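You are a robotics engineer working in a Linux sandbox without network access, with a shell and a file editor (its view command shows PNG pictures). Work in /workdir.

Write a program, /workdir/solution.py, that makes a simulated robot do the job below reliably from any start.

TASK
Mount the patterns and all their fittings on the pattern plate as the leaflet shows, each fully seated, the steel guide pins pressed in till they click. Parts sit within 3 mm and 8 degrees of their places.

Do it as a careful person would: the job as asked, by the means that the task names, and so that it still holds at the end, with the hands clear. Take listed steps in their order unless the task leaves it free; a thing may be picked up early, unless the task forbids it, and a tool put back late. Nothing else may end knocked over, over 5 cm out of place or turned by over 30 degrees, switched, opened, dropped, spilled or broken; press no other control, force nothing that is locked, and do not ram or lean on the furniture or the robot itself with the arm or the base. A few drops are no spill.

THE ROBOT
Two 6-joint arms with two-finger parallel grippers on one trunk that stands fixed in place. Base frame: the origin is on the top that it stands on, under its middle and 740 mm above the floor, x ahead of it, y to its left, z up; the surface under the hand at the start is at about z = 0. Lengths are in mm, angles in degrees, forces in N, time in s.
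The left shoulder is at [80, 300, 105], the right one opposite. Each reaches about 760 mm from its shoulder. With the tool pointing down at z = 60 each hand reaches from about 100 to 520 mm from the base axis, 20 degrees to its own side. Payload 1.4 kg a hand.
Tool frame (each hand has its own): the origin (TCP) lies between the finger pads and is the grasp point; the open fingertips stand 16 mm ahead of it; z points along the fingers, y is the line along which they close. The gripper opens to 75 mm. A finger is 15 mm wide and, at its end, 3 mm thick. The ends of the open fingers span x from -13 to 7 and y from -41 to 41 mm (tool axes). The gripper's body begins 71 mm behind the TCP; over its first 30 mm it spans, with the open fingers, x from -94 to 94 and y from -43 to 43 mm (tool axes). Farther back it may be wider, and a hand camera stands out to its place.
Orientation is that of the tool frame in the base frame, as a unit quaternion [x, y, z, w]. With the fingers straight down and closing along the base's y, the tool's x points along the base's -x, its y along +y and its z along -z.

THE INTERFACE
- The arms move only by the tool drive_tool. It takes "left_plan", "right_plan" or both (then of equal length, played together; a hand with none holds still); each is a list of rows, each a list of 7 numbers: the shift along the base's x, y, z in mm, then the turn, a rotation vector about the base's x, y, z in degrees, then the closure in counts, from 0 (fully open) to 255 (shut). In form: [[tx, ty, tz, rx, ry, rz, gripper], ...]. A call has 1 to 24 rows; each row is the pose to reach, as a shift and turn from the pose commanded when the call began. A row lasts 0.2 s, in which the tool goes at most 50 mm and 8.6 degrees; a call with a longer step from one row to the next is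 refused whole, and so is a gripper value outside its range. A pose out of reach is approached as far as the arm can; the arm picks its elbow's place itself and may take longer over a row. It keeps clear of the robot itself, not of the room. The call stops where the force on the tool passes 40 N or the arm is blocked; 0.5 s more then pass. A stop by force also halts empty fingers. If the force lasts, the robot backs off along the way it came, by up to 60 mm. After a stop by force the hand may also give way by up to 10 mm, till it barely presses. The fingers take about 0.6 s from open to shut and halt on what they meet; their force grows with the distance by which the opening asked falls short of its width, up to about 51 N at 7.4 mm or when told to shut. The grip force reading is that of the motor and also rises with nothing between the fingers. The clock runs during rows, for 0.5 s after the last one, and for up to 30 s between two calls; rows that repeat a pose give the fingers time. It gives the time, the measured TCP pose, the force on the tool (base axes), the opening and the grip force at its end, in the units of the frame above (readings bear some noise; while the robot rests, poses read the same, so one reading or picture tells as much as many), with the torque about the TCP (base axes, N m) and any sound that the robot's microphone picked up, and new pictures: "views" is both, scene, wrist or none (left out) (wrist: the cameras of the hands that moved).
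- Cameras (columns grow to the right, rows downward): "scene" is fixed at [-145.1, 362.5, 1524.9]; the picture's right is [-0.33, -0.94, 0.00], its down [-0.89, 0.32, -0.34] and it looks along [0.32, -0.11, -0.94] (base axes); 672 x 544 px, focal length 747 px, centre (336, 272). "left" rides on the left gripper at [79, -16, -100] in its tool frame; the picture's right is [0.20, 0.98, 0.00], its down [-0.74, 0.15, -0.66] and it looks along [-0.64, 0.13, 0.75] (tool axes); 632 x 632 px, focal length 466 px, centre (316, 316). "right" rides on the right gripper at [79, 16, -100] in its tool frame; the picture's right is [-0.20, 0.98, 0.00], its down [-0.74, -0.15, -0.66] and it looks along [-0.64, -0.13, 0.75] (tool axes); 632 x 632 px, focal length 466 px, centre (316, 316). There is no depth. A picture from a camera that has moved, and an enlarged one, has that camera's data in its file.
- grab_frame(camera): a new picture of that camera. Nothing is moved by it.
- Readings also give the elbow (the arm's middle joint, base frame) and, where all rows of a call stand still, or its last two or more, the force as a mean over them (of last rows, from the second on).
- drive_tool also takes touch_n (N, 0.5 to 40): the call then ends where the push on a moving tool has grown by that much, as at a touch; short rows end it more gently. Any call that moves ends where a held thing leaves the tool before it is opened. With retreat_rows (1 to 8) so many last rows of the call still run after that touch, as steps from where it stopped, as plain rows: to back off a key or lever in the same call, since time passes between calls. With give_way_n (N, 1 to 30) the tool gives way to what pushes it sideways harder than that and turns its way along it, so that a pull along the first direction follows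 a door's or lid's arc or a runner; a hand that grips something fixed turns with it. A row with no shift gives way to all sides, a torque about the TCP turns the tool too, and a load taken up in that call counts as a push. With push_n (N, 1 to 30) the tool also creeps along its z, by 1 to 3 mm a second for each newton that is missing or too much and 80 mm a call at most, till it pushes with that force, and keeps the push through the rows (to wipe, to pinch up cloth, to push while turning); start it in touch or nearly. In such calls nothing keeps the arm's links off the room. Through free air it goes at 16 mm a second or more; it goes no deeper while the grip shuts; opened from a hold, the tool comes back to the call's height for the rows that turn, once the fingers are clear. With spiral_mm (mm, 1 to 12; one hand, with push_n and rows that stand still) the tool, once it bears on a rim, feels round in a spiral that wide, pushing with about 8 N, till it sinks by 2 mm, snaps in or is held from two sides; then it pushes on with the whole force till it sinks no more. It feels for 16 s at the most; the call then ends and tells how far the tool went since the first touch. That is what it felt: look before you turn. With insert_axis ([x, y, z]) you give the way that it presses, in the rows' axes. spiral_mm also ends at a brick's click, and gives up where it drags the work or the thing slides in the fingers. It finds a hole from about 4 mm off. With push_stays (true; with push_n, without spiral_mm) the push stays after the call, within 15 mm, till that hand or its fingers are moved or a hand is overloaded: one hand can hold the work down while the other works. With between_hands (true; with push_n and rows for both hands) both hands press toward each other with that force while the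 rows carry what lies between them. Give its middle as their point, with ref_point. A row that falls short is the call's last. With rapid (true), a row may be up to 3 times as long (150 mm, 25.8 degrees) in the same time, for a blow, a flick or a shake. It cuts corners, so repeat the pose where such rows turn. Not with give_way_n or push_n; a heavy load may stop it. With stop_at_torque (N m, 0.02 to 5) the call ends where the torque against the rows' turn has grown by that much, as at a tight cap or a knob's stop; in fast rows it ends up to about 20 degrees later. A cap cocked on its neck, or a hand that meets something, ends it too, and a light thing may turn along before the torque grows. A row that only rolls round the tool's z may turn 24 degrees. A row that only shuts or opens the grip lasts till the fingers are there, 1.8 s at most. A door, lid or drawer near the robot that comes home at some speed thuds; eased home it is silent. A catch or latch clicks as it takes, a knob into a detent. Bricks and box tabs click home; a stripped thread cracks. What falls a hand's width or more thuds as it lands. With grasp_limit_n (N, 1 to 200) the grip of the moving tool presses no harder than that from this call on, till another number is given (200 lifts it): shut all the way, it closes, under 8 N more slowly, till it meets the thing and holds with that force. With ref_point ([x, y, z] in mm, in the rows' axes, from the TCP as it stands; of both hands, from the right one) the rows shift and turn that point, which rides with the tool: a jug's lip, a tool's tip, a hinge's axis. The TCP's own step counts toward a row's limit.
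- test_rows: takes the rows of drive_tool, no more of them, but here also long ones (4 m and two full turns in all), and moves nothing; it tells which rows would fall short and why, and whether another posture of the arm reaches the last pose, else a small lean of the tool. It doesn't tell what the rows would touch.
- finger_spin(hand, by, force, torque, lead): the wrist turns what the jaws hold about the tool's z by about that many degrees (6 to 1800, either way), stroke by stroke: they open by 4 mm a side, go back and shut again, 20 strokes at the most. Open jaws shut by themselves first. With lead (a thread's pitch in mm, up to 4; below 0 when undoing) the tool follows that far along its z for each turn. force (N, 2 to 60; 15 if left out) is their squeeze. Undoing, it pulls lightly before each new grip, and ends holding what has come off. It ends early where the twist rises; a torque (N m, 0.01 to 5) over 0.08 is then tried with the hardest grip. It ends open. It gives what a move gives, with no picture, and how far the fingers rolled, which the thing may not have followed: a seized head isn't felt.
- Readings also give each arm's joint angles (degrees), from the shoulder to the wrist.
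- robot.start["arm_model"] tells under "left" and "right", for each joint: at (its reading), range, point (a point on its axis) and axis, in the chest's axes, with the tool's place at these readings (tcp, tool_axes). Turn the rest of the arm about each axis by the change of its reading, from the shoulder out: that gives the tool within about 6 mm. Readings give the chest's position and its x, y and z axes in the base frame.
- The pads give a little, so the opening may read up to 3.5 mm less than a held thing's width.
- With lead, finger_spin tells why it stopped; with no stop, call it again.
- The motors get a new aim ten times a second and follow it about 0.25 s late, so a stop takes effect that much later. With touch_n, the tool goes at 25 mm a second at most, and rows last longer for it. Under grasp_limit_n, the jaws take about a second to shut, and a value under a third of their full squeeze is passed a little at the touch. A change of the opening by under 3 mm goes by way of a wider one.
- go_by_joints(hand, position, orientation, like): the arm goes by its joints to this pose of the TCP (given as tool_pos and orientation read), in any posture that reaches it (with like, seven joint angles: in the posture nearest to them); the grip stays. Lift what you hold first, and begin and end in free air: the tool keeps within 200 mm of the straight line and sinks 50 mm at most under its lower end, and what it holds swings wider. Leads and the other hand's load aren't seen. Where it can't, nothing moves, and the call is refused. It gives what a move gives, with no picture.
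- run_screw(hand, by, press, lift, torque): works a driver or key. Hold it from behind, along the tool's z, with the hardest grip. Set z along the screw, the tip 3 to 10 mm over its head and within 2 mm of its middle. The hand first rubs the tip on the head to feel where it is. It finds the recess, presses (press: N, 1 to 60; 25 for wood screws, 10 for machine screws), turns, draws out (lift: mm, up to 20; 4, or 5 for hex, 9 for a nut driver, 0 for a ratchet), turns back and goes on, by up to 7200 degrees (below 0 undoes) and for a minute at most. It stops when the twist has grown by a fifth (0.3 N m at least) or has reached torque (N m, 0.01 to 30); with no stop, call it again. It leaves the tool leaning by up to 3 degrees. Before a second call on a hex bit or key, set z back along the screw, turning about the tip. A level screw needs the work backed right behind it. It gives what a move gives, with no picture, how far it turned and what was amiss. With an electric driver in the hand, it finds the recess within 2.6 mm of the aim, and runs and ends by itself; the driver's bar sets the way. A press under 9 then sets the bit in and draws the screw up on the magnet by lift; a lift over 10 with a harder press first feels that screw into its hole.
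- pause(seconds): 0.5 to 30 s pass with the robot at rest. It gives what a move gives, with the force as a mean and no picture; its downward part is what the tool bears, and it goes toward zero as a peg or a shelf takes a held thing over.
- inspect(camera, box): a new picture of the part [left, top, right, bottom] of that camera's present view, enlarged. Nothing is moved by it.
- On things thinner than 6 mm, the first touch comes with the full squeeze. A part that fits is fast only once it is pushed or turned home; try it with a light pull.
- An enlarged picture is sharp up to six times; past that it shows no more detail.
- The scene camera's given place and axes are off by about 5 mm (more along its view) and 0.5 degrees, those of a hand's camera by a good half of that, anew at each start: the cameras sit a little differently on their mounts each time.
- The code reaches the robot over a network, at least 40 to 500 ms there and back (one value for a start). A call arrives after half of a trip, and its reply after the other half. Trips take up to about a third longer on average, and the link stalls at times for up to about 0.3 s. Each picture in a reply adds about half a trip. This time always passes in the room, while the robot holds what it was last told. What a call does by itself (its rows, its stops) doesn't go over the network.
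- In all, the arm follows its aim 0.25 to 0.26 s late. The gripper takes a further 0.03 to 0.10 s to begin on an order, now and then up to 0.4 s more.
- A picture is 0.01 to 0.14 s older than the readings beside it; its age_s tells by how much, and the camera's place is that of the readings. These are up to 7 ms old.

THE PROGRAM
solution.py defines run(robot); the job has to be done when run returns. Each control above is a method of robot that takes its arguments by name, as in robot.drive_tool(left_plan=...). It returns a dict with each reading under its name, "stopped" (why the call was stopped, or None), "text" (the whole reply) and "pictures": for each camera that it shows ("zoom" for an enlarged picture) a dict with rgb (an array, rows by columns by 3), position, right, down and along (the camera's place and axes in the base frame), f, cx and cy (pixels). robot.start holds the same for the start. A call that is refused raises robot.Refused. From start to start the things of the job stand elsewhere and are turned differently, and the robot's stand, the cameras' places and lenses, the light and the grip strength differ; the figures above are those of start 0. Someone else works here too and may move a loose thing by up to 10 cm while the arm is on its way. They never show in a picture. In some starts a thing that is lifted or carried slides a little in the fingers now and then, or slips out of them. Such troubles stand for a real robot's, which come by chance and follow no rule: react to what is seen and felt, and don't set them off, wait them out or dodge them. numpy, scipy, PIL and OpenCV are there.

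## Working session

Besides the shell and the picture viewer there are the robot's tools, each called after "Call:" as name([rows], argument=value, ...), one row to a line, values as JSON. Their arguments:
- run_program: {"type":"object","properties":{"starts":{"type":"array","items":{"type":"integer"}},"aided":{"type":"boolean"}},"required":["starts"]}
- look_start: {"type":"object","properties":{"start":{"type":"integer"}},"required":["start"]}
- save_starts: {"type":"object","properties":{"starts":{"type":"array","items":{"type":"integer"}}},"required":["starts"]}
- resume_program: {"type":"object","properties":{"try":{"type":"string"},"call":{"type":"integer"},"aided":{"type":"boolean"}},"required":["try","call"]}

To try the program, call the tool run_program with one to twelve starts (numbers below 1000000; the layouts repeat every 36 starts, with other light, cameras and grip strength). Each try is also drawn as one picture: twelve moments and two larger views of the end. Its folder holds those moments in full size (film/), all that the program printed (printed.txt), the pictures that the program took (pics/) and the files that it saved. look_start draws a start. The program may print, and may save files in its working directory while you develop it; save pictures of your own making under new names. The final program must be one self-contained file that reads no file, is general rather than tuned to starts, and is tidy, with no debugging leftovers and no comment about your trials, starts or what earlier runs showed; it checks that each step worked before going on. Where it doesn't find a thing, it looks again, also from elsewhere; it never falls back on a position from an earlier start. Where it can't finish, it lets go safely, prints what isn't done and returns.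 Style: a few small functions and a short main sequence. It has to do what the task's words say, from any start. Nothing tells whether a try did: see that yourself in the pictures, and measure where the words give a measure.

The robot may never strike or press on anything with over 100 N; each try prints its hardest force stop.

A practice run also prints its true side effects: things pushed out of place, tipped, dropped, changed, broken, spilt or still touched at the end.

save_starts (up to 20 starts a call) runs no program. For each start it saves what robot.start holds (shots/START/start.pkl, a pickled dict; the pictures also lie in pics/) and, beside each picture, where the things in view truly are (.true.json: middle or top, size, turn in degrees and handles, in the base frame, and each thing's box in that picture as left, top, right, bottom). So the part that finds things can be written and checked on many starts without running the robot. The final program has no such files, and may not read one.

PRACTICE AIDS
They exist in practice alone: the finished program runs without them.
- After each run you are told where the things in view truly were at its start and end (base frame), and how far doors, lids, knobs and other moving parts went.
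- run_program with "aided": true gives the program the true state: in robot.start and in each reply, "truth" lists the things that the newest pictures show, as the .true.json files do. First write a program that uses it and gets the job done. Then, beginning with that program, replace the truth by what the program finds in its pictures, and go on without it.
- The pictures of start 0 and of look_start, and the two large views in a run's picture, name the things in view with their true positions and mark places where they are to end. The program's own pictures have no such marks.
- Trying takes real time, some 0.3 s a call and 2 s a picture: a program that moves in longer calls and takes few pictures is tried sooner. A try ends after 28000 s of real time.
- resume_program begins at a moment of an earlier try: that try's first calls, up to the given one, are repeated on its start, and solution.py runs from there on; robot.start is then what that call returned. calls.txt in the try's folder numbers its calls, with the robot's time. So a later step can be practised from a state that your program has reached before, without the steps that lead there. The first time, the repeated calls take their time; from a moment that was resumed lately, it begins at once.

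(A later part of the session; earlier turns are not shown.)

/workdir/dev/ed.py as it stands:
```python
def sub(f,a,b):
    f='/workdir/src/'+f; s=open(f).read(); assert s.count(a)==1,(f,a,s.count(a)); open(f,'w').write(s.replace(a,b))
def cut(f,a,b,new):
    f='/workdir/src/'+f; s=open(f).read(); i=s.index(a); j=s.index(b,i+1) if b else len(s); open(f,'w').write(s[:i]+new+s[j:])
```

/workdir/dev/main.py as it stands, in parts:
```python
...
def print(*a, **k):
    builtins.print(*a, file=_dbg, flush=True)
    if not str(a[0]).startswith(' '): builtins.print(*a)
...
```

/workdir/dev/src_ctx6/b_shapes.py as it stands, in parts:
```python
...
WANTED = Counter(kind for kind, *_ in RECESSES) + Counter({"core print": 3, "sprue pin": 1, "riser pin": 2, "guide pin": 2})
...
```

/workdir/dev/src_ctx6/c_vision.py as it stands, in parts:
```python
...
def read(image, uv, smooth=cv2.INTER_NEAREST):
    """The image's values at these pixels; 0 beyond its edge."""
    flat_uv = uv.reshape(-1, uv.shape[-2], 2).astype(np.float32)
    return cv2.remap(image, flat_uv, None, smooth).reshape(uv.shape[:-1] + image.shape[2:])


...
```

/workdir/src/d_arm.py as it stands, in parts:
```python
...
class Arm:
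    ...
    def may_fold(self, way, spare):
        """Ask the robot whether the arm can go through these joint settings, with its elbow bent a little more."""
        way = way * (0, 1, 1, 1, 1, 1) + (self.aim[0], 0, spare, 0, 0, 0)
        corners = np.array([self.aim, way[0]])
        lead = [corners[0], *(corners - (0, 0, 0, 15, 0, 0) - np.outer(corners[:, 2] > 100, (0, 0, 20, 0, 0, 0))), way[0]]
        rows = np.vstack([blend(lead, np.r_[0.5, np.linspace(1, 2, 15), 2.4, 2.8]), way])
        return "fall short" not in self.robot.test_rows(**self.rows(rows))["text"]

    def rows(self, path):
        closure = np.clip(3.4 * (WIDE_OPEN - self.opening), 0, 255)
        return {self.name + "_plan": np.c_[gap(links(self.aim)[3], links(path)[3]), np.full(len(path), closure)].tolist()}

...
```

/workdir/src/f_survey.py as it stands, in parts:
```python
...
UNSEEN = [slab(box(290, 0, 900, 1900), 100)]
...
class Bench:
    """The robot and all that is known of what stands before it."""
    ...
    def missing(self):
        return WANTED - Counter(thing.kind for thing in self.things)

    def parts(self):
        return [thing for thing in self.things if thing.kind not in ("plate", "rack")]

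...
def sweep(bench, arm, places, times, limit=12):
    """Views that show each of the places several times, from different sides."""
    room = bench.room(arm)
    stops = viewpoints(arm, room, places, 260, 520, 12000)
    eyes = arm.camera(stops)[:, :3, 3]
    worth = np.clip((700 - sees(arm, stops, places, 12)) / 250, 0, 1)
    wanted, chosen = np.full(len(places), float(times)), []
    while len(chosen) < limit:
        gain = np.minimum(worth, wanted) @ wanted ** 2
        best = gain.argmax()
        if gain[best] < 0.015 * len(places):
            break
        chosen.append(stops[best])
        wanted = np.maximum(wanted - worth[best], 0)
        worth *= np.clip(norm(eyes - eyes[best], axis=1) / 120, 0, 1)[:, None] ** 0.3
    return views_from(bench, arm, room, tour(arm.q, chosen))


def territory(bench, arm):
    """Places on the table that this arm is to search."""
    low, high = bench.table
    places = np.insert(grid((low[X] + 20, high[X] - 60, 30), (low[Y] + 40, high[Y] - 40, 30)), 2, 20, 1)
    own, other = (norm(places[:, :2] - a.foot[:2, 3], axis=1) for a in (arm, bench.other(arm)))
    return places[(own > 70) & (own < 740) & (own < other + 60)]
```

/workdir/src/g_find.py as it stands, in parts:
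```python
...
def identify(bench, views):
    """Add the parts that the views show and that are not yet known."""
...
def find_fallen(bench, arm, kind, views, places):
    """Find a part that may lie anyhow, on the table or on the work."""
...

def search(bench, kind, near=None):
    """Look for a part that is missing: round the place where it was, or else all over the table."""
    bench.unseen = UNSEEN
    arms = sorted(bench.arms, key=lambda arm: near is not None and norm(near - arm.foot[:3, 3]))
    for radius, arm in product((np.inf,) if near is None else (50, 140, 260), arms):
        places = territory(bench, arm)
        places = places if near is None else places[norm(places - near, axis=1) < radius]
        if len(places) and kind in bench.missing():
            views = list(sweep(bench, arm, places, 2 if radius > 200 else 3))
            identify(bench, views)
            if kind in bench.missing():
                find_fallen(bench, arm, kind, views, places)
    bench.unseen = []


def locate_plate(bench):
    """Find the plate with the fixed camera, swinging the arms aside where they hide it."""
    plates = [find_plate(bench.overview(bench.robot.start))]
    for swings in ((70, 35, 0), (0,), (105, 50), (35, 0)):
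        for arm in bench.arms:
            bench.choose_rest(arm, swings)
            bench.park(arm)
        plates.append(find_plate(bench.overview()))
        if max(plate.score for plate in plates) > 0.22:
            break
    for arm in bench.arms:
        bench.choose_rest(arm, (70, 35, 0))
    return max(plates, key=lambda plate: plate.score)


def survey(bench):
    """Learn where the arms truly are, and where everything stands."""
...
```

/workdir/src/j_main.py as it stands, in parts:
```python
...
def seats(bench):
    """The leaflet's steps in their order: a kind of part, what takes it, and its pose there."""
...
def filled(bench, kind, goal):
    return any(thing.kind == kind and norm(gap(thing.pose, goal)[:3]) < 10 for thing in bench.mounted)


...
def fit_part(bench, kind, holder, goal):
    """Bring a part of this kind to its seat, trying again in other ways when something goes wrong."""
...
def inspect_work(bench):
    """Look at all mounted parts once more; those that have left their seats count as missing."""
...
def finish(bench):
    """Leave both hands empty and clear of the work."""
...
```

```bash
cd /workdir && cat src/j_main.py dev/tap.py dev/main.py dev/run1.py dev/run_near.py; cat dev/lib.py; cat dev/ed.py; cat dev/d.sh
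```

```text
# -------------------------------------------------------------------- task

PATIENCE = 4  # how often the same thing may go wrong with one part
PIN_HOLDERS = [("core print", ("flange pattern", "wheel pattern", "lever pattern")), ("sprue pin", ("sprue base",)),
               ("riser pin", ("runner bar",)), ("guide pin", ("bush",))]


def seats(bench):
    """The leaflet's steps in their order: a kind of part, what takes it, and its pose there."""
    for kind, x, y, turn in RECESSES:
        yield kind, bench.plate, bench.plate.pose @ flat(x, y, RECESS_FLOOR, turn)
    for kind, holders in PIN_HOLDERS:
        for holder in [thing for thing in bench.mounted if thing.kind in holders]:
            x, z, _ = holder.shape.hole
            yield kind, holder, holder.pose @ flat(x, 0, z - SHAPES[kind].peg)


def filled(bench, kind, goal):
    return any(thing.kind == kind and norm(gap(thing.pose, goal)[:3]) < 10 for thing in bench.mounted)


def put_aside(bench, arm):
    """Set the held thing down on a free part of the table, upright if the hand can."""
    thing, room = arm.held, bench.room(arm, arm.held)
    targets = waypoints(bench, thing, arm.tool(), [arm], [arm], 400)
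    turned = pose(R=rot(Z, RANDOM.uniform(-60, 60, len(targets))) @ (arm.tool() @ arm.hold)[:3, :3])
    turned[:, :3, 3] = targets[:, :3, 3] * (1, 1, 0) - apply(turned, thing.shape.corners).min(1) * (0, 0, 1)
    targets = np.vstack([targets, turned])
    low, high = (arm.joints(arm.above(targets @ inv(arm.hold), height), 6) for height in (6, HOVER))
    free = room.admits(arm, low + 0 * high, arm.width + SPARE, 8, rise=0)
    if not free.any():
        raise Failure("there is no place to set it down")
    set_down(bench, arm, targets[free.argmax()])


def free_hands(bench):
    """Get both hands empty and clear of everything."""
    for arm in bench.arms:
        if arm.held and arm.width < 6:
            bench.forget(arm.held, arm.tool()[:3, 3])
            arm.held = None
        if not arm.held and arm.opening < arm.width + 6:
            arm.grip(min(arm.width + SPARE, WIDE_OPEN))
        if arm.held or arm.tool()[Z, 3] < 100:
            arm.withdraw()
        if arm.held:
            put_aside(bench, arm)


def choose(bench, kind, goal):
    """The nearest loose part of this kind that a hand can take, and its next move."""
    things = sorted((thing for thing in bench.loose() if thing.kind == kind), key=lambda t: norm(t.middle - goal[:3, 3]))
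    for thing in things:
        move = plan(bench, thing, goal)
        if move.cost < np.inf:
            return thing, move
    for thing in things:
        bench.forget(thing, thing.middle)
    raise Failure("no hand can take it" if things else "it is nowhere to be seen")


def catch_up(bench, kind, goal):
    """Look for the parts that have strayed; one of this kind that proves to be in its seat stays there."""
    while bench.last_seen:
        search(bench, *bench.last_seen.popitem())
    if not any(thing.kind == kind for thing in bench.loose()):
        search(bench, kind)
    for thing in bench.loose():
        places = apply(goal, thing.shape.corners)
        if thing.kind == kind and norm(thing.corners[:, None] - places, axis=2).min(1).max() < 7:
            found, thing.pose, thing.floor = thing.pose, goal, goal[Z, 3] + seat_depth(thing) + 1.5
            arm = min(bench.arms, key=lambda arm: abs(norm(thing.middle - arm.foot[:3, 3]) - 300))
            if seated(bench, thing, close_views(bench, arm, thing), 2):
                bench.mounted.append(thing)
            else:
                thing.pose = found


def advance(bench, kind, holder, goal):
    """Make one move with a part of this kind: into its seat, or to where it can be taken anew."""
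    thing, move = choose(bench, kind, goal)
    G = grasps(kind); print(f"  {kind} {thing.middle.round()} up {thing.pose[Z, Z]:.1f} {move.arm.name} c{move.cost:.1f} w{G.widths[move.grasp]} tilt {np.degrees(np.arcsin(-(move.target @ G.holds[move.grasp])[Z, X])):.0f} pad {apply(G.holds[move.grasp], [PAD])[0].round()} final {move.final} {move.target[:2, 3].round()} call {bench.robot.n} q {move.arm.joints(thing.pose @ G.tools[move.grasp], -90).round()}")  #DBG
    arm, grasp = move.arm, grasps(kind).tools[move.grasp]
    arm.shunned.append(arm.joints(thing.pose @ grasp, -90))
    take(bench, thing, move)
    arm.shunned[-1] = arm.joints(move.target @ grasp, -90)
    if move.final:
        mount(bench, move, holder)
    else:
        set_down(bench, arm, move.target)
    arm.shunned.pop()


def fit_part(bench, kind, holder, goal):
    """Bring a part of this kind to its seat, trying again in other ways when something goes wrong."""
    troubles = Counter()
    for arm in bench.arms:
        arm.shunned = []
    for _ in range(16):
        try:
            free_hands(bench)
            catch_up(bench, kind, goal)
            if not filled(bench, kind, goal):
                advance(bench, kind, holder, goal)
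        except Failure as failure:
            print("FAILURE", bench.robot.n, kind, failure)  #DBG
            troubles[str(failure)] += 1
        if filled(bench, kind, goal):
            return
        if max(troubles.values(), default=0) > PATIENCE:
            break
    print(f"A {kind} could not be mounted: {'; '.join(troubles) or 'it stayed out of reach'}.")


def inspect_work(bench):
    """Look at all mounted parts once more; those that have left their seats count as missing."""
    parts = [thing for thing in bench.mounted if thing.kind in WANTED]
    for arm in bench.arms:
        own = [t for t in parts if norm(t.middle - arm.foot[:3, 3]) < norm(t.middle - bench.other(arm).foot[:3, 3])]
        views = list(sweep(bench, arm, np.array([t.middle for t in own]), 2, 4)) if own else []
        for thing in own:
            clear = [view for view in views if showing(view, thing, bench.things) > 0.3]
            if not seated(bench, thing, chain(clear, close_views(bench, arm, thing))):
                print("UNSEATED", bench.robot.n, thing.kind, thing.middle)  #DBG
                bench.mounted.remove(thing)
                bench.forget(thing, thing.middle)


def finish(bench):
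    """Leave both hands empty and clear of the work."""
    for _ in range(4):
        try:
            free_hands(bench)
            for arm in bench.arms:
                bench.park(arm)
            return
        except Failure as failure:
            print(f"The hands are not yet clear: {failure}.")


def run(robot):
    bench = Bench(robot)
    survey(bench)
    for _ in range(2):
        for kind, holder, goal in seats(bench):
            if not filled(bench, kind, goal):
                fit_part(bench, kind, holder, goal)
        finish(bench)
        inspect_work(bench)
        lacking = WANTED - Counter(thing.kind for thing in bench.mounted)
        if not lacking:
            break
    finish(bench)
    print("Not mounted: " + ", ".join(lacking.elements()) if lacking else "All parts are mounted.")


class Tap:
    """dev only: logs calls and replies"""
    def __init__(s, robot):
        s.r = robot; s.start = robot.start; s.Refused = robot.Refused; s.n = 0; s.last = robot.start
        s.f = open('log.pkl', 'wb'); s.dump('start', {}, robot.start)
    def dump(s, name, kw, r):
        import pickle
        r = dict(r); r['pictures'] = {k: {**p, 'rgb': cv2.imencode('.png', p['rgb'])[1]} for k, p in (r.get('pictures') or {}).items()}
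        pickle.dump((s.n, name, kw, r), s.f); s.f.flush()
    def __getattr__(s, name):
        def call(**kw):
            s.n += 1
            r = getattr(s.r, name)(**kw); s.dump(name, kw, r)
            if r.get('stopped'): print('   [stopped]', s.n, r['stopped'])
            return r
        return call

RESUME = None
def snapshot(b, k):
    import pickle
    r = b.robot; b.robot = None
    for a in b.arms: a.robot = None; a.reply = {x: y for x, y in a.reply.items() if x != 'pictures'}
    import io
    class P(pickle.Pickler):
        def reducer_override(s, o):
            return NotImplemented
        def persistent_id(s, o):
            return o.__name__ if isinstance(o, type) and o.__name__ in ('Bench', 'Arm', 'Thing', 'Sighting') else None
    import copyreg
    def plain(o): return dict(o.__dict__)
    T = list(dict.fromkeys(b.things + b.mounted))
    d = dict(k=k, arms=[{x: y for x, y in a.__dict__.items() if x not in ('lens', 'held', 'robot')} for a in b.arms], things=[plain(t) for t in T],
             mounted=[T.index(t) for t in b.mounted], table=b.table, leaflet=plain(b.leaflet), lens=[{**a.lens, 'rgb': a.lens['rgb'].shape} for a in b.arms])
    pickle.dump(d, open(f'snap_{r.n}.pkl', 'wb'))
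    b.robot = r
    for a in b.arms: a.robot = r
def restore(robot, d):
    b = Bench.__new__(Bench); b.robot = robot; b.arms = []
    for x, lens in zip(d['arms'], d['lens']):
        a = Arm.__new__(Arm); a.__dict__.update(x); a.robot = robot; a.held = None; a.taken = np.eye(4); a.proof = 0; a.shunned = []; a.low[2] = 24; a.high[3] = 87; a.lens = {**lens, 'rgb': np.zeros(lens['rgb'], np.uint8)}; b.arms.append(a)
    b.things = [Thing(**t) for t in d['things']]; b.mounted = [b.things[i] for i in d['mounted']]; b.plate = b.mounted[0]
    b.table, b.leaflet, b.unseen, b.sightings = d['table'], Thing(**d['leaflet']), [], []
    b.last_seen = {}
    return b
def begin(robot):
    import pickle, base64, time
    np.set_printoptions(precision=1, suppress=True, linewidth=200)
    robot = Tap(robot)
    if RESUME:
        d = pickle.loads(base64.b64decode(RESUME[1])); robot.n = RESUME[0]
        return restore(robot, d), d['k']
    b = Bench(robot); survey(b); print('survey', robot.n, round(time.process_time()), b.missing(), [(t.kind, round(float(t.score), 2)) for t in b.loose() if t.score < .7])
    return b, 0
import builtins
_dbg = open('dbg.txt', 'w')
def print(*a, **k):
    builtins.print(*a, file=_dbg, flush=True)
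    if not str(a[0]).startswith(' '): builtins.print(*a)
_fit, _fits = fit, open('fits.pkl', 'wb')
def fit(view, things, sigma, reach, axes=None, others=()):
    import pickle, sys
    found = _fit(view, things, sigma, reach, axes, others)
    who = sys._getframe(1).f_code.co_name
    if who == 'best_fit': return found
    if hasattr(view, 'arm') and who not in ('sight_plate', '<listcomp>', 'confirm'):
        T = list(dict.fromkeys(list(things) + list(others)))
        pickle.dump(dict(n=view.arm.robot.n, who=who, camera=view.camera, open=cv2.imencode('.png', view.open)[1], all=[(t.kind, t.pose, t.floor) for t in T],
                         things=[T.index(t) for t in things], others=[T.index(t) for t in others], sigma=sigma, reach=reach, axes=axes, move=found.move, share=found.share), _fits); _fits.flush()
    return found
_best = best_fit
def best_fit(view, thing, starts, sigma, reach, axes=None, others=()):
    import pickle, sys
    found = _best(view, thing, starts, sigma, reach, axes, others)
    if hasattr(view, 'arm'):
        T = list(dict.fromkeys([thing] + list(others)))
        pickle.dump(dict(n=view.arm.robot.n, who=sys._getframe(1).f_code.co_name, camera=view.camera, open=cv2.imencode('.png', view.open)[1], all=[(t.kind, t.pose, t.floor) for t in T],
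                         things=[0], others=[T.index(t) for t in others], sigma=sigma, reach=reach, axes=axes, move=found.move, share=found.share), _fits); _fits.flush()
    return found
def run(robot):
    b, k0 = begin(robot)
    for again in range(2):
        for k, (kind, holder, goal) in enumerate(seats(b)):
            if not filled(b, kind, goal):
                if not any(a.held for a in b.arms): snapshot(b, k)
                if k >= LAST: return
                fit_part(b, kind, holder, goal)
                if not filled(b, kind, goal) and STOP: return finish(b)
        finish(b)
        snapshot(b, 19)
        inspect_work(b)
        lacking = WANTED - Counter(thing.kind for thing in b.mounted)
        if not lacking: break
    finish(b)
    import time
    print("DONE", dict(lacking), "cpu", round(time.process_time()))
LAST, STOP = 19, True
def run(robot):
    b, k0 = begin(robot)
    def odd(t):
        r = min(norm(t.middle[:2] - a.foot[:2, 3]) for a in b.arms)
        return r < 135 or t.pose[Z, Z] < 0.5
    special = [t for t in b.loose() if odd(t)]
    print('special', [(t.kind, t.middle.round()) for t in special])
    want = Counter(t.kind for t in special)
    for pin, hs in PIN_HOLDERS:
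        for h in (hs * 3)[:want[pin]] if pin != 'guide pin' else (): want[h] = max(want[h], want[pin] if len(hs) == 1 else 1)
    global choose
    plain = choose
    def choose(bench, kind, goal):
        for t in special:
            if t.kind == kind and t in bench.loose():
                move = plan(bench, t, goal)
                if move.cost < np.inf: return t, move
                print('NO PLAN', kind)
        return plain(bench, kind, goal)
    for k, (kind, holder, goal) in enumerate(seats(b)):
        if want[kind] > 0:
            want[kind] -= 1
            if not any(a.held for a in b.arms): snapshot(b, k)
            fit_part(b, kind, holder, goal)
    finish(b)
    print("DONE", [t.kind for t in b.mounted[3:]])
PATIENCE = 1
import glob,pickle,sys,time,os,json
for f in sorted(glob.glob('/workdir/src/*.py')): exec(compile(open(f).read(),f,'exec'))
np.set_printoptions(precision=2,suppress=True,linewidth=200)
def cam_of(p):
    U,_,V=np.linalg.svd(np.array([p['right'],p['down'],p['along']]).T); return pose(p['position'],U@V)
def show(view,things=(),gamma=.7,col=(0,255,255),s=1):
    im=(255*(view.rgb/255).clip(0,1)**gamma).astype(np.uint8); im[view.open==0]//=2
    im=cv2.resize(im,None,fx=s,fy=s,interpolation=cv2.INTER_CUBIC)
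    for t in things:
        e=(plate_edges if t.kind=='plate' else part_edges)(view,t)
        for q in view.project(apply(t.pose,e.points)):
            if abs(q).max()<3000: cv2.circle(im,(int(((q[0]+.5)*s-.5)*8),int(((q[1]+.5)*s-.5)*8)),6,col,-1,cv2.LINE_AA,3)
    return im
def sheet(ims,cols=3,out='/workdir/v/a.png',scale=1):
    ims=[cv2.resize(i,None,fx=scale,fy=scale,interpolation=cv2.INTER_AREA) for i in ims]
    h=max(i.shape[0] for i in ims); w=max(i.shape[1] for i in ims)
    ims=[np.pad(i,((0,h-i.shape[0]),(0,w-i.shape[1]),(0,0))) for i in ims]; ims+=[ims[0]*0]*(-len(ims)%cols)
    cv2.imwrite(out,np.vstack([np.hstack(ims[i:i+cols]) for i in range(0,len(ims),cols)])[...,::-1])
def load(run):
    out=[]; f=open(glob.glob(f'/workdir/runs/{run}')[0]+'/log.pkl','rb')
    try:
        while True: out.append(pickle.load(f))
    except Exception: return out
def pic(p): return {**p,'rgb':cv2.imdecode(p['rgb'],cv2.IMREAD_COLOR)} if p['rgb'].ndim<3 else p
class Fake:
    Refused=Exception
    def __init__(s,L): s.start=dict(L[0][3]); s.start['pictures']={k:pic(p) for k,p in s.start['pictures'].items()}
def views_of(L,b,errors=True):
    """yield (n, view) for hand pictures, replaying the readings"""
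    for n,name,kw,rep in L[1:]:
        if 'left_tool_pos' in rep:
            for a in b.arms: a.note(rep)
        if name=='grab_frame' and kw['camera']!='scene':
            a=b.arms[kw['camera']=='right']; p=pic(rep['pictures'][kw['camera']])
            class R: grab_frame=staticmethod(lambda camera:{'pictures':{camera:p}})
            a.robot=R; v=b.look(a); v.n=n; yield v
def scene_of(L,k=-1):
    p=pic([r['pictures']['scene'] for _,_,_,r in L if 'scene' in r['pictures']][k]); return View(p,cam_of(p))
def survey_of(run):
    L=load(run); b=Bench(Fake(L)); e,P=pickle.load(open(f'/workdir/runs/{run}/cal.pkl','rb'))
    for a,x in zip(b.arms,e): a.errors=x
    b.plate=Thing('plate',P); return b,list(views_of(L,b))
def truth_of(s):
    out={}
    for f in glob.glob(f'/workdir/shots/{s}/pics/*.true.json'):
        for t in json.load(open(f))['things']: out[t['name'],tuple(t['centre'])]=t
    return list(out.values())
def fits_of(run):
    L={n:rep for n,_,_,rep in load(run)}; f=open(glob.glob(f'/workdir/runs/{run}')[0]+'/fits.pkl','rb')
    while True:
        try: d=pickle.load(f)
        except Exception: return
        n=d['n']
        while not L[n]['pictures']: n-=1
        d['view']=View(pic(next(iter(L[n]['pictures'].values()))),d['camera']); d['view'].open=cv2.imdecode(d['open'],0)
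        T=[Thing(*t) for t in d['all']]; d['things']=[T[i] for i in d['things']]; d['others']=[T[i] for i in d['others']]
        yield d
def overlay(d,move=None,s=1,zoom=None):
    move=d['move'] if move is None else move; v=d['view']; T=[replace(t,pose=move@t.pose) for t in d['things']]
    im=show(v,T,s=s)
    if zoom:
        c=v.project(d['axes'][None,:3,3] if d['axes'] is not None else T[0].middle[None])[0].clip(zoom,632-zoom).astype(int)
        im=im[(c[1]-zoom)*s:(c[1]+zoom)*s,(c[0]-zoom)*s:(c[0]+zoom)*s].copy()
    cv2.putText(im,f"{d['n']} {d['who']} {d['share']:.2f}",(3,16),0,.6,(255,255,0),2); return im
def bench_of(path):
    g=dict(globals()); src=open('/workdir/dev/main.py').read(); exec(src[src.index('def restore'):src.index('def begin')],g)
    return g['restore'](None,pickle.load(open('/workdir/runs/'+path,'rb')))
def view_file(b,arm,path):
    p=json.load(open(path+'.json')); p['rgb']=cv2.imread(path+'.png')[...,::-1]
    class R: grab_frame=staticmethod(lambda camera:{'pictures':{camera:p}})
    arm.robot=R; return b.look(arm)
def sub(f,a,b):
    f='/workdir/src/'+f; s=open(f).read(); assert s.count(a)==1,(f,a,s.count(a)); open(f,'w').write(s.replace(a,b))
def cut(f,a,b,new):
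    f='/workdir/src/'+f; s=open(f).read(); i=s.index(a); j=s.index(b,i+1) if b else len(s); open(f,'w').write(s[:i]+new+s[j:])
#!/bin/bash
# d.sh [run]  short debug log
r=${1:-$(ls -d /workdir/runs/* | tail -1)}; [ -d $r ] || r=/workdir/runs/$r
grep -v 'settle\|    held\|    plate' $r/dbg.txt | cut -c1-175
```

```bash
cd /workdir && cp -r src dev/src_ctx7 && cat > /tmp/e.py <<'E'
exec(open('/workdir/dev/ed.py').read())
sub('d_arm.py','''        return "fall short" not in self.robot.test_rows(**self.rows(rows))["text"]
''','''        with suppress(self.robot.Refused):
            return "fall short" not in self.robot.test_rows(**self.rows(rows))["text"]
        return False
''')
sub('f_survey.py','''    while len(chosen) < limit:
        gain''','''    while len(chosen) < min(limit, len(stops)):
        gain''')
cut('g_find.py','def search(','def locate_plate','''def search(bench, kind, near=None):
    """Look for a part that is missing: round the place where it was, or else all over the table."""
    arms = sorted(bench.arms, key=lambda arm: near is not None and norm(near - arm.foot[:3, 3]))
    for radius, arm in product((np.inf,) if near is None else (50, 140, 260), arms):
        places = territory(bench, arm)
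        places = places if near is None else places[norm(places - near, axis=1) < radius]
        if len(places) and kind in bench.missing():
            bench.unseen = UNSEEN
            views = list(sweep(bench, arm, places, 2 if radius > 200 else 3))
            identify(bench, views)
            if kind in bench.missing():
                find_fallen(bench, arm, kind, views, places)
            bench.unseen = []


''')
cut('j_main.py','def run(robot)',None,'''def assemble(bench):
    """Fill the empty seats in the leaflet's order, then check them all."""
    for kind, holder, goal in seats(bench):
        if not filled(bench, kind, goal):
            fit_part(bench, kind, holder, goal)
    finish(bench)
    inspect_work(bench)


def run(robot):
    bench = Bench(robot)
    try:
        survey(bench)
        for _ in range(2):
            if bench.lacking():
                assemble(bench)
    except (Failure, robot.Refused) as failure:
        print(f"The job had to be broken off: {failure}.")
    finish(bench)
    print("Not mounted: " + ", ".join(bench.lacking().elements()) if bench.lacking() else "All parts are mounted.")
''')
sub('f_survey.py','''    def parts(self):''','''    def lacking(self):
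        return WANTED - Counter(thing.kind for thing in self.mounted)

    def parts(self):''')
E
python3 /tmp/e.py && ./build.sh dev/run_near.py
```

```text
2009 solution.py
```

Call:
run_program(starts=[8,10,13,20,22,6,12,3])

```text
start 8: the program crashed; ended at 293 s after 126 calls; force stops 0; side effects: none; picture: runs/038_start8/film.png
truly, at the start (base frame, mm): flange pattern middle [118.0, 139.0, 17.0], turned 146.0 degrees; wheel pattern middle [266.0, 526.0, 16.0], turned -4.0 degrees; bearing pattern middle [600.0, 302.0, 25.0], turned 103.0 degrees; lever pattern middle [468.0, 301.0, 16.0], turned -17.0 degrees; sprue base middle [543.0, -328.0, 13.0], turned 168.0 degrees; runner bar middle [188.0, 395.0, 12.0], turned 33.0 degrees; runner bar middle [430.0, 496.0, 12.0], turned 165.0 degrees; gate block middle [207.0, -138.0, 9.0], turned 21.0 degrees; gate block middle [440.0, -476.0, 9.0], turned -129.0 degrees; gate block middle [189.0, -399.0, 9.0], turned 149.0 degrees; gate block middle [209.0, -51.0, 9.0], turned -125.0 degrees; core print middle [90.0, -65.0, 16.0], turned 37.0 degrees; core print middle [551.0, -240.0, 16.0], turned -137.0 degrees; core print middle [366.0, -535.0, 16.0], turned -75.0 degrees; riser pin middle [284.0, -275.0, 31.0], turned -174.0 degrees; riser pin middle [141.0, -312.0, 31.0], turned -78.0 degrees
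truly, at the end (base frame, mm): flange pattern middle [118.0, 139.0, 17.0], turned 146.0 degrees; wheel pattern middle [266.0, 526.0, 16.0], turned -4.0 degrees; bearing pattern middle [600.0, 302.0, 25.0], turned 103.0 degrees; lever pattern middle [468.0, 301.0, 16.0], turned -17.0 degrees; sprue base middle [543.0, -328.0, 13.0], turned 168.0 degrees; runner bar middle [188.0, 395.0, 12.0], turned 33.0 degrees; runner bar middle [430.0, 496.0, 12.0], turned 165.0 degrees; gate block middle [207.0, -138.0, 9.0], turned 21.0 degrees; gate block middle [440.0, -476.0, 9.0], turned -129.0 degrees; gate block middle [189.0, -399.0, 9.0], turned 149.0 degrees; gate block middle [209.0, -51.0, 9.0], turned -125.0 degrees; core print middle [90.0, -65.0, 16.0], turned 37.0 degrees; core print middle [551.0, -240.0, 16.0], turned -137.0 degrees; core print middle [366.0, -535.0, 16.0], turned -75.0 degrees; riser pin middle [284.0, -275.0, 31.0], turned -174.0 degrees; riser pin middle [141.0, -312.0, 31.0], turned -78.0 degrees
Traceback (most recent call last):
  File "solution.py", line 1984, in run
    b, k0 = begin(robot)
            ~~~~~^^^^^^^
  File "solution.py", line 1956, in begin
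    b = Bench(robot); survey(b); print('survey', robot.n, round(time.process_time()), b.missing(), [(t.kind, round(float(t.score), 2)) for t in b.loose() if t.score < .7])
                      ~~~~~~^^^
  File "solution.py", line 1346, in survey
    search(bench, kind)
    ~~~~~~^^^^^^^^^^^^^
  File "solution.py", line 1310, in search
    find_fallen(bench, arm, kind, views, places)
    ~~~~~~~~~~~^^^^^^^^^^^^^^^^^^^^^^^^^^^^^^^^^
  File "solution.py", line 1283, in find_fallen
    views = list(sweep(bench, arm, spot[None], 6, 6))
                 ~~~~~^^^^^^^^^^^^^^^^^^^^^^^^^^^^^^
  File "solution.py", line 1079, in sweep
    worth = np.clip((700 - sees(arm, stops, places, 12)) / 250, 0, 1)
                           ~~~~^^^^^^^^^^^^^^^^^^^^^^^^
  File "solution.py", line 1017, in sees
    return np.where((read(mask, blank.pixels(local)) > 0) & (local[..., Z] > 60) & steep, distance, np.inf)
                     ~~~~^^^^^^^^^^^^^^^^^^^^^^^^^^^
  File "solution.py", line 367, in read
    return cv2.remap(image, flat_uv, None, smooth).reshape(uv.shape[:-1] + image.shape[2:])
           ~~~~~~~~~^^^^^^^^^^^^^^^^^^^^^^^^^^^^^^
cv2.error: OpenCV(4.12.0) /io/opencv/modules/imgproc/src/imgwarp.cpp:1703: error: (-215:Assertion failed) !_map1.empty() in function 'remap'

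start 10: the program ran to its end; ended at 424 s after 234 calls; force stops 0; side effects: none; picture: runs/038_start10/film.png
truly, at the start (base frame, mm): flange pattern middle [118.0, 521.0, 17.0], turned -44.0 degrees; wheel pattern middle [457.0, 554.0, 16.0], turned 74.0 degrees; bearing pattern middle [403.0, 459.0, 25.0], turned -10.0 degrees; lever pattern middle [572.0, 547.0, 16.0], turned -64.0 degrees; sprue base middle [571.0, -47.0, 13.0], turned -144.0 degrees; runner bar middle [106.0, 625.0, 12.0], turned -2.0 degrees; runner bar middle [603.0, 680.0, 12.0], turned 32.0 degrees; gate block middle [240.0, -25.0, 9.0], turned 53.0 degrees; gate block middle [300.0, -7.0, 9.0], turned -100.0 degrees; gate block middle [197.0, 270.0, 9.0], turned -96.0 degrees; gate block middle [365.0, -69.0, 9.0], turned 169.0 degrees; core print middle [398.0, -291.0, 16.0], turned -173.0 degrees; core print middle [402.0, -197.0, 25.0], turned 21.0 degrees; core print middle [148.0, 264.0, 16.0], turned -148.0 degrees; riser pin middle [338.0, -133.0, 40.0], turned -62.0 degrees; riser pin middle [150.0, -136.0, 31.0], turned -9.0 degrees
truly, at the end (base frame, mm): flange pattern middle [412.0, 298.0, 31.0], turned -90.0 degrees; wheel pattern middle [457.0, 554.0, 16.0], turned 74.0 degrees; bearing pattern middle [403.0, 459.0, 25.0], turned -10.0 degrees; lever pattern middle [572.0, 547.0, 16.0], turned -64.0 degrees; sprue base middle [571.0, -47.0, 13.0], turned -144.0 degrees; runner bar middle [106.0, 625.0, 12.0], turned -2.0 degrees; runner bar middle [603.0, 680.0, 12.0], turned 32.0 degrees; gate block middle [240.0, -25.0, 9.0], turned 53.0 degrees; gate block middle [300.0, -7.0, 9.0], turned -100.0 degrees; gate block middle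 [197.0, 270.0, 9.0], turned -96.0 degrees; gate block middle [365.0, -69.0, 9.0], turned 169.0 degrees; core print middle [398.0, -291.0, 16.0], turned -173.0 degrees; core print middle [402.0, -197.0, 25.0], turned 21.0 degrees; core print middle [357.0, 210.0, 26.0], turned -156.0 degrees; riser pin middle [338.0, -133.0, 40.0], turned -62.0 degrees; riser pin middle [150.0, -136.0, 31.0], turned -9.0 degrees
survey 98 29 Counter() [('wheel pattern', 0.68)]
special [('core print', array([150., 266.,  16.]))]
FAILURE 193 core print it does not sit in its seat
FALLEN 215 core print [366.2 319.8  19.3] [413.2 266.1  24.6] [0.25, 0.87, 0.42] [0.0, 0.0, 0.0, 0.0, 0.0, 0.0]
FAILURE 227 core print it is not where it was
FAILURE 231 core print it is not where it was
A core print could not be mounted: it does not sit in its seat; it is not where it was.
DONE ['flange pattern']

start 13: the program ran to its end; ended at 369 s after 215 calls; force stops 0; side effects: none; picture: runs/038_start13/film.png
truly, at the start (base frame, mm): flange pattern middle [196.0, 578.0, 17.0], turned 1.0 degrees; wheel pattern middle [292.0, 486.0, 16.0], turned 180.0 degrees; bearing pattern middle [324.0, 629.0, 25.0], turned -52.0 degrees; lever pattern middle [470.0, 498.0, 16.0], turned -106.0 degrees; sprue base middle [584.0, 25.0, 13.0], turned -140.0 degrees; runner bar middle [619.0, 681.0, 12.0], turned -165.0 degrees; runner bar middle [445.0, 675.0, 12.0], turned -84.0 degrees; gate block middle [194.0, 116.0, 9.0], turned -119.0 degrees; gate block middle [214.0, -142.0, 9.0], turned -175.0 degrees; gate block middle [494.0, 106.0, 9.0], turned -133.0 degrees; gate block middle [134.0, -252.0, 9.0], turned 53.0 degrees; core print middle [233.0, -50.0, 16.0], turned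 83.0 degrees; core print middle [457.0, -260.0, 16.0], turned -44.0 degrees; core print middle [586.0, -228.0, 16.0], turned 30.0 degrees; riser pin middle [577.0, -99.0, 31.0], turned -141.0 degrees; riser pin middle [408.0, -267.0, 31.0], turned -173.0 degrees
truly, at the end (base frame, mm): wheel pattern middle [292.0, 486.0, 16.0], turned 180.0 degrees; bearing pattern middle [324.0, 629.0, 25.0], turned -52.0 degrees; lever pattern middle [470.0, 498.0, 16.0], turned -106.0 degrees; sprue base middle [584.0, 25.0, 13.0], turned -140.0 degrees; runner bar middle [619.0, 681.0, 12.0], turned -165.0 degrees; runner bar middle [445.0, 675.0, 12.0], turned -84.0 degrees; gate block middle [326.0, 298.0, 23.0], turned -90.0 degrees; gate block middle [214.0, -142.0, 9.0], turned -175.0 degrees; gate block middle [494.0, 106.0, 9.0], turned -133.0 degrees; gate block middle [134.0, -252.0, 9.0], turned 53.0 degrees; core print middle [233.0, -50.0, 16.0], turned 83.0 degrees; core print middle [457.0, -260.0, 16.0], turned -44.0 degrees; core print middle [586.0, -228.0, 16.0], turned 30.0 degrees; riser pin middle [577.0, -99.0, 31.0], turned -141.0 degrees; riser pin middle [408.0, -267.0, 31.0], turned -173.0 degrees; sprue pin middle [449.0, -18.0, 41.0], turned 162.0 degrees
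survey 101 35 Counter() [('wheel pattern', 0.64)]
special [('gate block', array([ 138., -255.,    9.]))]
FAILURE 141 gate block the hand can't reach there
FAILURE 176 gate block it is not where it was
DONE ['gate block']

start 20: the program ran to its end; ended at 409 s after 219 calls; force stops 0; side effects: none; picture: runs/038_start20/film.png
truly, at the start (base frame, mm): flange pattern middle [166.0, 450.0, 17.0], turned -51.0 degrees; wheel pattern middle [438.0, 293.0, 16.0], turned -155.0 degrees; bearing pattern middle [-34.0, 212.0, 25.0], turned 15.0 degrees; lever pattern middle [470.0, 502.0, 16.0], turned 92.0 degrees; sprue base middle [560.0, -136.0, 13.0], turned 1.0 degrees; runner bar middle [29.0, 499.0, 12.0], turned 28.0 degrees; runner bar middle [370.0, 582.0, 12.0], turned -55.0 degrees; gate block middle [445.0, -72.0, 9.0], turned -135.0 degrees; gate block middle [363.0, -437.0, 9.0], turned 50.0 degrees; gate block middle [227.0, -167.0, 9.0], turned -92.0 degrees; core print middle [339.0, -369.0, 16.0], turned 7.0 degrees; core print middle [38.0, 94.0, 16.0], turned -103.0 degrees; core print middle [242.0, -123.0, 16.0], turned 24.0 degrees; riser pin middle [462.0, -13.0, 31.0], turned -143.0 degrees; riser pin middle [-19.0, -259.0, 31.0], turned -153.0 degrees; sprue pin middle [369.0, -153.0, 41.0], turned -94.0 degrees
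truly, at the end (base frame, mm): flange pattern middle [166.0, 450.0, 17.0], turned -51.0 degrees; wheel pattern middle [438.0, 293.0, 16.0], turned -155.0 degrees; bearing pattern middle [195.0, 198.0, 39.0], turned 90.0 degrees; lever pattern middle [470.0, 502.0, 16.0], turned 92.0 degrees; sprue base middle [560.0, -136.0, 13.0], turned 1.0 degrees; runner bar middle [29.0, 499.0, 12.0], turned 28.0 degrees; runner bar middle [370.0, 582.0, 12.0], turned -55.0 degrees; gate block middle [445.0, -72.0, 9.0], turned -135.0 degrees; gate block middle [363.0, -437.0, 9.0], turned 50.0 degrees; gate block middle [227.0, -167.0, 9.0], turned -92.0 degrees; gate block middle [412.0, 40.0, 9.0], turned 99.0 degrees; core print middle [339.0, -369.0, 16.0], turned 7.0 degrees; core print middle [38.0, 94.0, 16.0], turned -103.0 degrees; core print middle [242.0, -123.0, 16.0], turned 24.0 degrees; riser pin middle [462.0, -13.0, 31.0], turned -143.0 degrees; riser pin middle [-19.0, -259.0, 31.0], turned -153.0 degrees
survey 156 34 Counter({'riser pin': 1}) []
special [('bearing pattern', array([-31., 211.,  25.]))]
DONE ['bearing pattern']

start 22: the program ran to its end; ended at 333 s after 210 calls; force stops 0; side effects: none; picture: runs/038_start22/film.png
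truly, at the start (base frame, mm): flange pattern middle [157.0, -20.0, 17.0], turned 94.0 degrees; bearing pattern middle [132.0, 132.0, 25.0], turned 19.0 degrees; lever pattern middle [419.0, 95.0, 16.0], turned 68.0 degrees; sprue base middle [676.0, -531.0, 13.0], turned -130.0 degrees; runner bar middle [545.0, 173.0, 12.0], turned 172.0 degrees; runner bar middle [471.0, 327.0, 12.0], turned 10.0 degrees; gate block middle [188.0, -385.0, 9.0], turned -20.0 degrees; gate block middle [229.0, -465.0, 9.0], turned 23.0 degrees; gate block middle [178.0, -547.0, 9.0], turned 25.0 degrees; gate block middle [499.0, -141.0, 9.0], turned -17.0 degrees; core print middle [118.0, -227.0, 16.0], turned -68.0 degrees; core print middle [305.0, -449.0, 16.0], turned 4.0 degrees; core print middle [584.0, -621.0, 16.0], turned 92.0 degrees; riser pin middle [658.0, -395.0, 31.0], turned -15.0 degrees; riser pin middle [237.0, -648.0, 31.0], turned 172.0 degrees; sprue pin middle [451.0, -436.0, 41.0], turned 121.0 degrees
truly, at the end (base frame, mm): flange pattern middle [412.0, -102.0, 31.0], turned 90.0 degrees; wheel pattern middle [317.0, 192.0, 16.0], turned -93.0 degrees; lever pattern middle [419.0, 95.0, 16.0], turned 68.0 degrees; sprue base middle [676.0, -531.0, 13.0], turned -130.0 degrees; runner bar middle [545.0, 173.0, 12.0], turned 172.0 degrees; runner bar middle [471.0, 327.0, 12.0], turned 10.0 degrees; gate block middle [188.0, -385.0, 9.0], turned -20.0 degrees; gate block middle [229.0, -465.0, 9.0], turned 23.0 degrees; gate block middle [178.0, -547.0, 9.0], turned 25.0 degrees; gate block middle [499.0, -141.0, 9.0], turned -17.0 degrees; core print middle [412.0, -102.0, 53.0], turned 51.0 degrees; core print middle [305.0, -449.0, 16.0],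 turned 4.0 degrees; core print middle [584.0, -621.0, 16.0], turned 92.0 degrees; riser pin middle [658.0, -395.0, 31.0], turned -15.0 degrees; riser pin middle [237.0, -648.0, 31.0], turned 172.0 degrees; sprue pin middle [451.0, -436.0, 41.0], turned 121.0 degrees
survey 102 34 Counter() [('wheel pattern', 0.51)]
special [('core print', array([ 116., -227.,   16.]))]
DONE ['flange pattern', 'core print']

start 6: the program ran to its end; ended at 1245 s after 569 calls; force stops 0; side effects: none; picture: runs/038_start6/film.png
truly, at the start (base frame, mm): flange pattern middle [168.0, -40.0, 17.0], turned 104.0 degrees; wheel pattern middle [371.0, 162.0, 16.0], turned -19.0 degrees; bearing pattern middle [329.0, 306.0, 25.0], turned 179.0 degrees; lever pattern middle [696.0, 259.0, 16.0], turned -65.0 degrees; sprue base middle [613.0, -355.0, 13.0], turned -138.0 degrees; runner bar middle [211.0, 198.0, 12.0], turned -13.0 degrees; runner bar middle [445.0, 407.0, 12.0], turned -11.0 degrees; gate block middle [353.0, -307.0, 9.0], turned 112.0 degrees; gate block middle [329.0, -363.0, 9.0], turned 78.0 degrees; gate block middle [281.0, -333.0, 9.0], turned -103.0 degrees; core print middle [521.0, -278.0, 16.0], turned -46.0 degrees; core print middle [107.0, -493.0, 16.0], turned 17.0 degrees; core print middle [326.0, -587.0, 16.0], turned 81.0 degrees; riser pin middle [272.0, -606.0, 31.0], turned 144.0 degrees; riser pin middle [599.0, -442.0, 31.0], turned 42.0 degrees; sprue pin middle [551.0, -509.0, 12.0], turned 92.0 degrees
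truly, at the end (base frame, mm): flange pattern middle [168.0, -40.0, 17.0], turned 104.0 degrees; wheel pattern middle [371.0, 162.0, 16.0], turned -19.0 degrees; bearing pattern middle [329.0, 306.0, 25.0], turned 179.0 degrees; lever pattern middle [696.0, 259.0, 16.0], turned -65.0 degrees; runner bar middle [445.0, 407.0, 12.0], turned -11.0 degrees; gate block middle [353.0, -307.0, 9.0], turned 112.0 degrees; gate block middle [329.0, -363.0, 9.0], turned 78.0 degrees; gate block middle [518.0, -196.0, 9.0], turned 134.0 degrees; gate block middle [281.0, -333.0, 9.0], turned -103.0 degrees; core print middle [521.0, -278.0, 16.0], turned -46.0 degrees; core print middle [107.0, -493.0, 16.0], turned 17.0 degrees; core print middle [326.0, -587.0, 16.0], turned 81.0 degrees; riser pin middle [272.0, -606.0, 31.0], turned 144.0 degrees; riser pin middle [599.0, -442.0, 31.0], turned 42.0 degrees; sprue pin middle [350.0, -80.0, 69.0], turned 161.0 degrees; guide pin middle [433.0, -243.0, 54.0], turned -12.0 degrees
survey 101 28 Counter() [('wheel pattern', 0.47)]
special [('sprue pin', array([ 535., -519.,   12.])), ('guide pin', array([ 515., -461.,    8.]))]
FAILURE 108 sprue base it is not where it was
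DONE ['sprue base', 'sprue pin', 'guide pin']

start 12: the program ran to its end; ended at 668 s after 398 calls; force stops 0; side effects: none; picture: runs/038_start12/film.png
truly, at the start (base frame, mm): flange pattern middle [171.0, -54.0, 17.0], turned -19.0 degrees; wheel pattern middle [95.0, 143.0, 16.0], turned 134.0 degrees; bearing pattern middle [351.0, 195.0, 25.0], turned -44.0 degrees; lever pattern middle [674.0, 257.0, 16.0], turned -165.0 degrees; sprue base middle [420.0, -356.0, 13.0], turned -49.0 degrees; runner bar middle [182.0, 380.0, 12.0], turned 125.0 degrees; runner bar middle [355.0, 435.0, 12.0], turned -134.0 degrees; gate block middle [515.0, -222.0, 9.0], turned 157.0 degrees; gate block middle [181.0, -230.0, 9.0], turned 25.0 degrees; gate block middle [400.0, -575.0, 9.0], turned 17.0 degrees; core print middle [230.0, -365.0, 16.0], turned 83.0 degrees; core print middle [299.0, -353.0, 16.0], turned -123.0 degrees; core print middle [116.0, -200.0, 16.0], turned 129.0 degrees; riser pin middle [519.0, -589.0, 31.0], turned 51.0 degrees; riser pin middle [159.0, -324.0, 31.0], turned 93.0 degrees; sprue pin middle [550.0, -377.0, 41.0], turned -91.0 degrees
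truly, at the end (base frame, mm): flange pattern middle [412.0, -2.0, 31.0], turned 90.0 degrees; bearing pattern middle [351.0, 195.0, 25.0], turned -44.0 degrees; lever pattern middle [674.0, 257.0, 16.0], turned -165.0 degrees; sprue base middle [420.0, -356.0, 13.0], turned -49.0 degrees; runner bar middle [350.0, -174.0, 26.0], turned -91.0 degrees; runner bar middle [355.0, 435.0, 12.0], turned -134.0 degrees; gate block middle [211.0, -607.0, 9.0], turned -17.0 degrees; gate block middle [515.0, -222.0, 9.0], turned 157.0 degrees; gate block middle [181.0, -230.0, 9.0], turned 25.0 degrees; gate block middle [400.0, -575.0, 9.0], turned 17.0 degrees; core print middle [230.0, -365.0, 16.0], turned 83.0 degrees; core print middle [299.0, -353.0, 16.0], turned -123.0 degrees; core print middle [412.0, -2.0, 53.0], turned 8.0 degrees; riser pin middle [519.0, -589.0, 31.0], turned 51.0 degrees; riser pin middle [349.0, -228.0, 57.0], turned 32.0 degrees; sprue pin middle [550.0, -377.0, 41.0], turned -91.0 degrees
survey 99 33 Counter() [('wheel pattern', 0.65), ('core print', 0.51)]
special [('riser pin', array([ 153., -319.,   31.])), ('core print', array([284., -29.,  31.]))]
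FAILURE 218 core print it is not where it was
FALLEN 258 core print [ 325. -144.   18.] [ 343.2 -152.2   15.7] [0.36, 0.93, -0.03] [0.0, 0.0, 0.0, 0.0, 0.0, 0.0]
DONE ['runner bar', 'flange pattern', 'core print', 'riser pin']

start 3: the program ran to its end; ended at 635 s after 305 calls; force stops 0; side effects: none; picture: runs/038_start3/film.png
truly, at the start (base frame, mm): flange pattern middle [110.0, 463.0, 17.0], turned 107.0 degrees; wheel pattern middle [114.0, 750.0, 16.0], turned -147.0 degrees; bearing pattern middle [323.0, 541.0, 25.0], turned -98.0 degrees; sprue base middle [642.0, -4.0, 13.0], turned -129.0 degrees; runner bar middle [190.0, 589.0, 12.0], turned -18.0 degrees; runner bar middle [467.0, 609.0, 12.0], turned 161.0 degrees; gate block middle [102.0, -85.0, 9.0], turned 156.0 degrees; gate block middle [146.0, 58.0, 9.0], turned 32.0 degrees; gate block middle [363.0, -203.0, 9.0], turned 2.0 degrees; gate block middle [364.0, -5.0, 9.0], turned 70.0 degrees; core print middle [445.0, 3.0, 16.0], turned 131.0 degrees; core print middle [253.0, 24.0, 16.0], turned 100.0 degrees; core print middle [459.0, 322.0, 16.0], turned -12.0 degrees; riser pin middle [479.0, 154.0, 31.0], turned 65.0 degrees; sprue pin middle [511.0, -21.0, 41.0], turned -20.0 degrees; guide pin middle [119.0, -5.0, 32.0], turned -67.0 degrees
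truly, at the end (base frame, mm): flange pattern middle [110.0, 463.0, 17.0], turned 107.0 degrees; wheel pattern middle [114.0, 750.0, 16.0], turned -147.0 degrees; bearing pattern middle [323.0, 541.0, 25.0], turned -98.0 degrees; lever pattern middle [415.0, 764.0, 16.0], turned 80.0 degrees; sprue base middle [642.0, -4.0, 13.0], turned -129.0 degrees; runner bar middle [300.0, 176.0, 26.0], turned -90.0 degrees; runner bar middle [467.0, 609.0, 12.0], turned 161.0 degrees; gate block middle [102.0, -85.0, 9.0], turned 156.0 degrees; gate block middle [146.0, 58.0, 9.0], turned 32.0 degrees; gate block middle [363.0, -203.0, 9.0], turned 2.0 degrees; core print middle [445.0, 3.0, 16.0], turned 131.0 degrees; sprue pin middle [511.0, -21.0, 41.0], turned -20.0 degrees; guide pin middle [119.0, -5.0, 32.0], turned -67.0 degrees; guide pin middle [13.0, 84.0, 32.0], turned -38.0 degrees; pattern plate middle [300.0, 270.0, 17.0], turned -90.0 degrees
survey 99 35 Counter() [('sprue base', 0.63)]
special [('riser pin', array([ 295., -214.,   14.]))]
FAILURE 135 runner bar it does not sit in its seat
FAILURE 223 runner bar it does not go into its seat
DONE ['runner bar', 'riser pin']
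```

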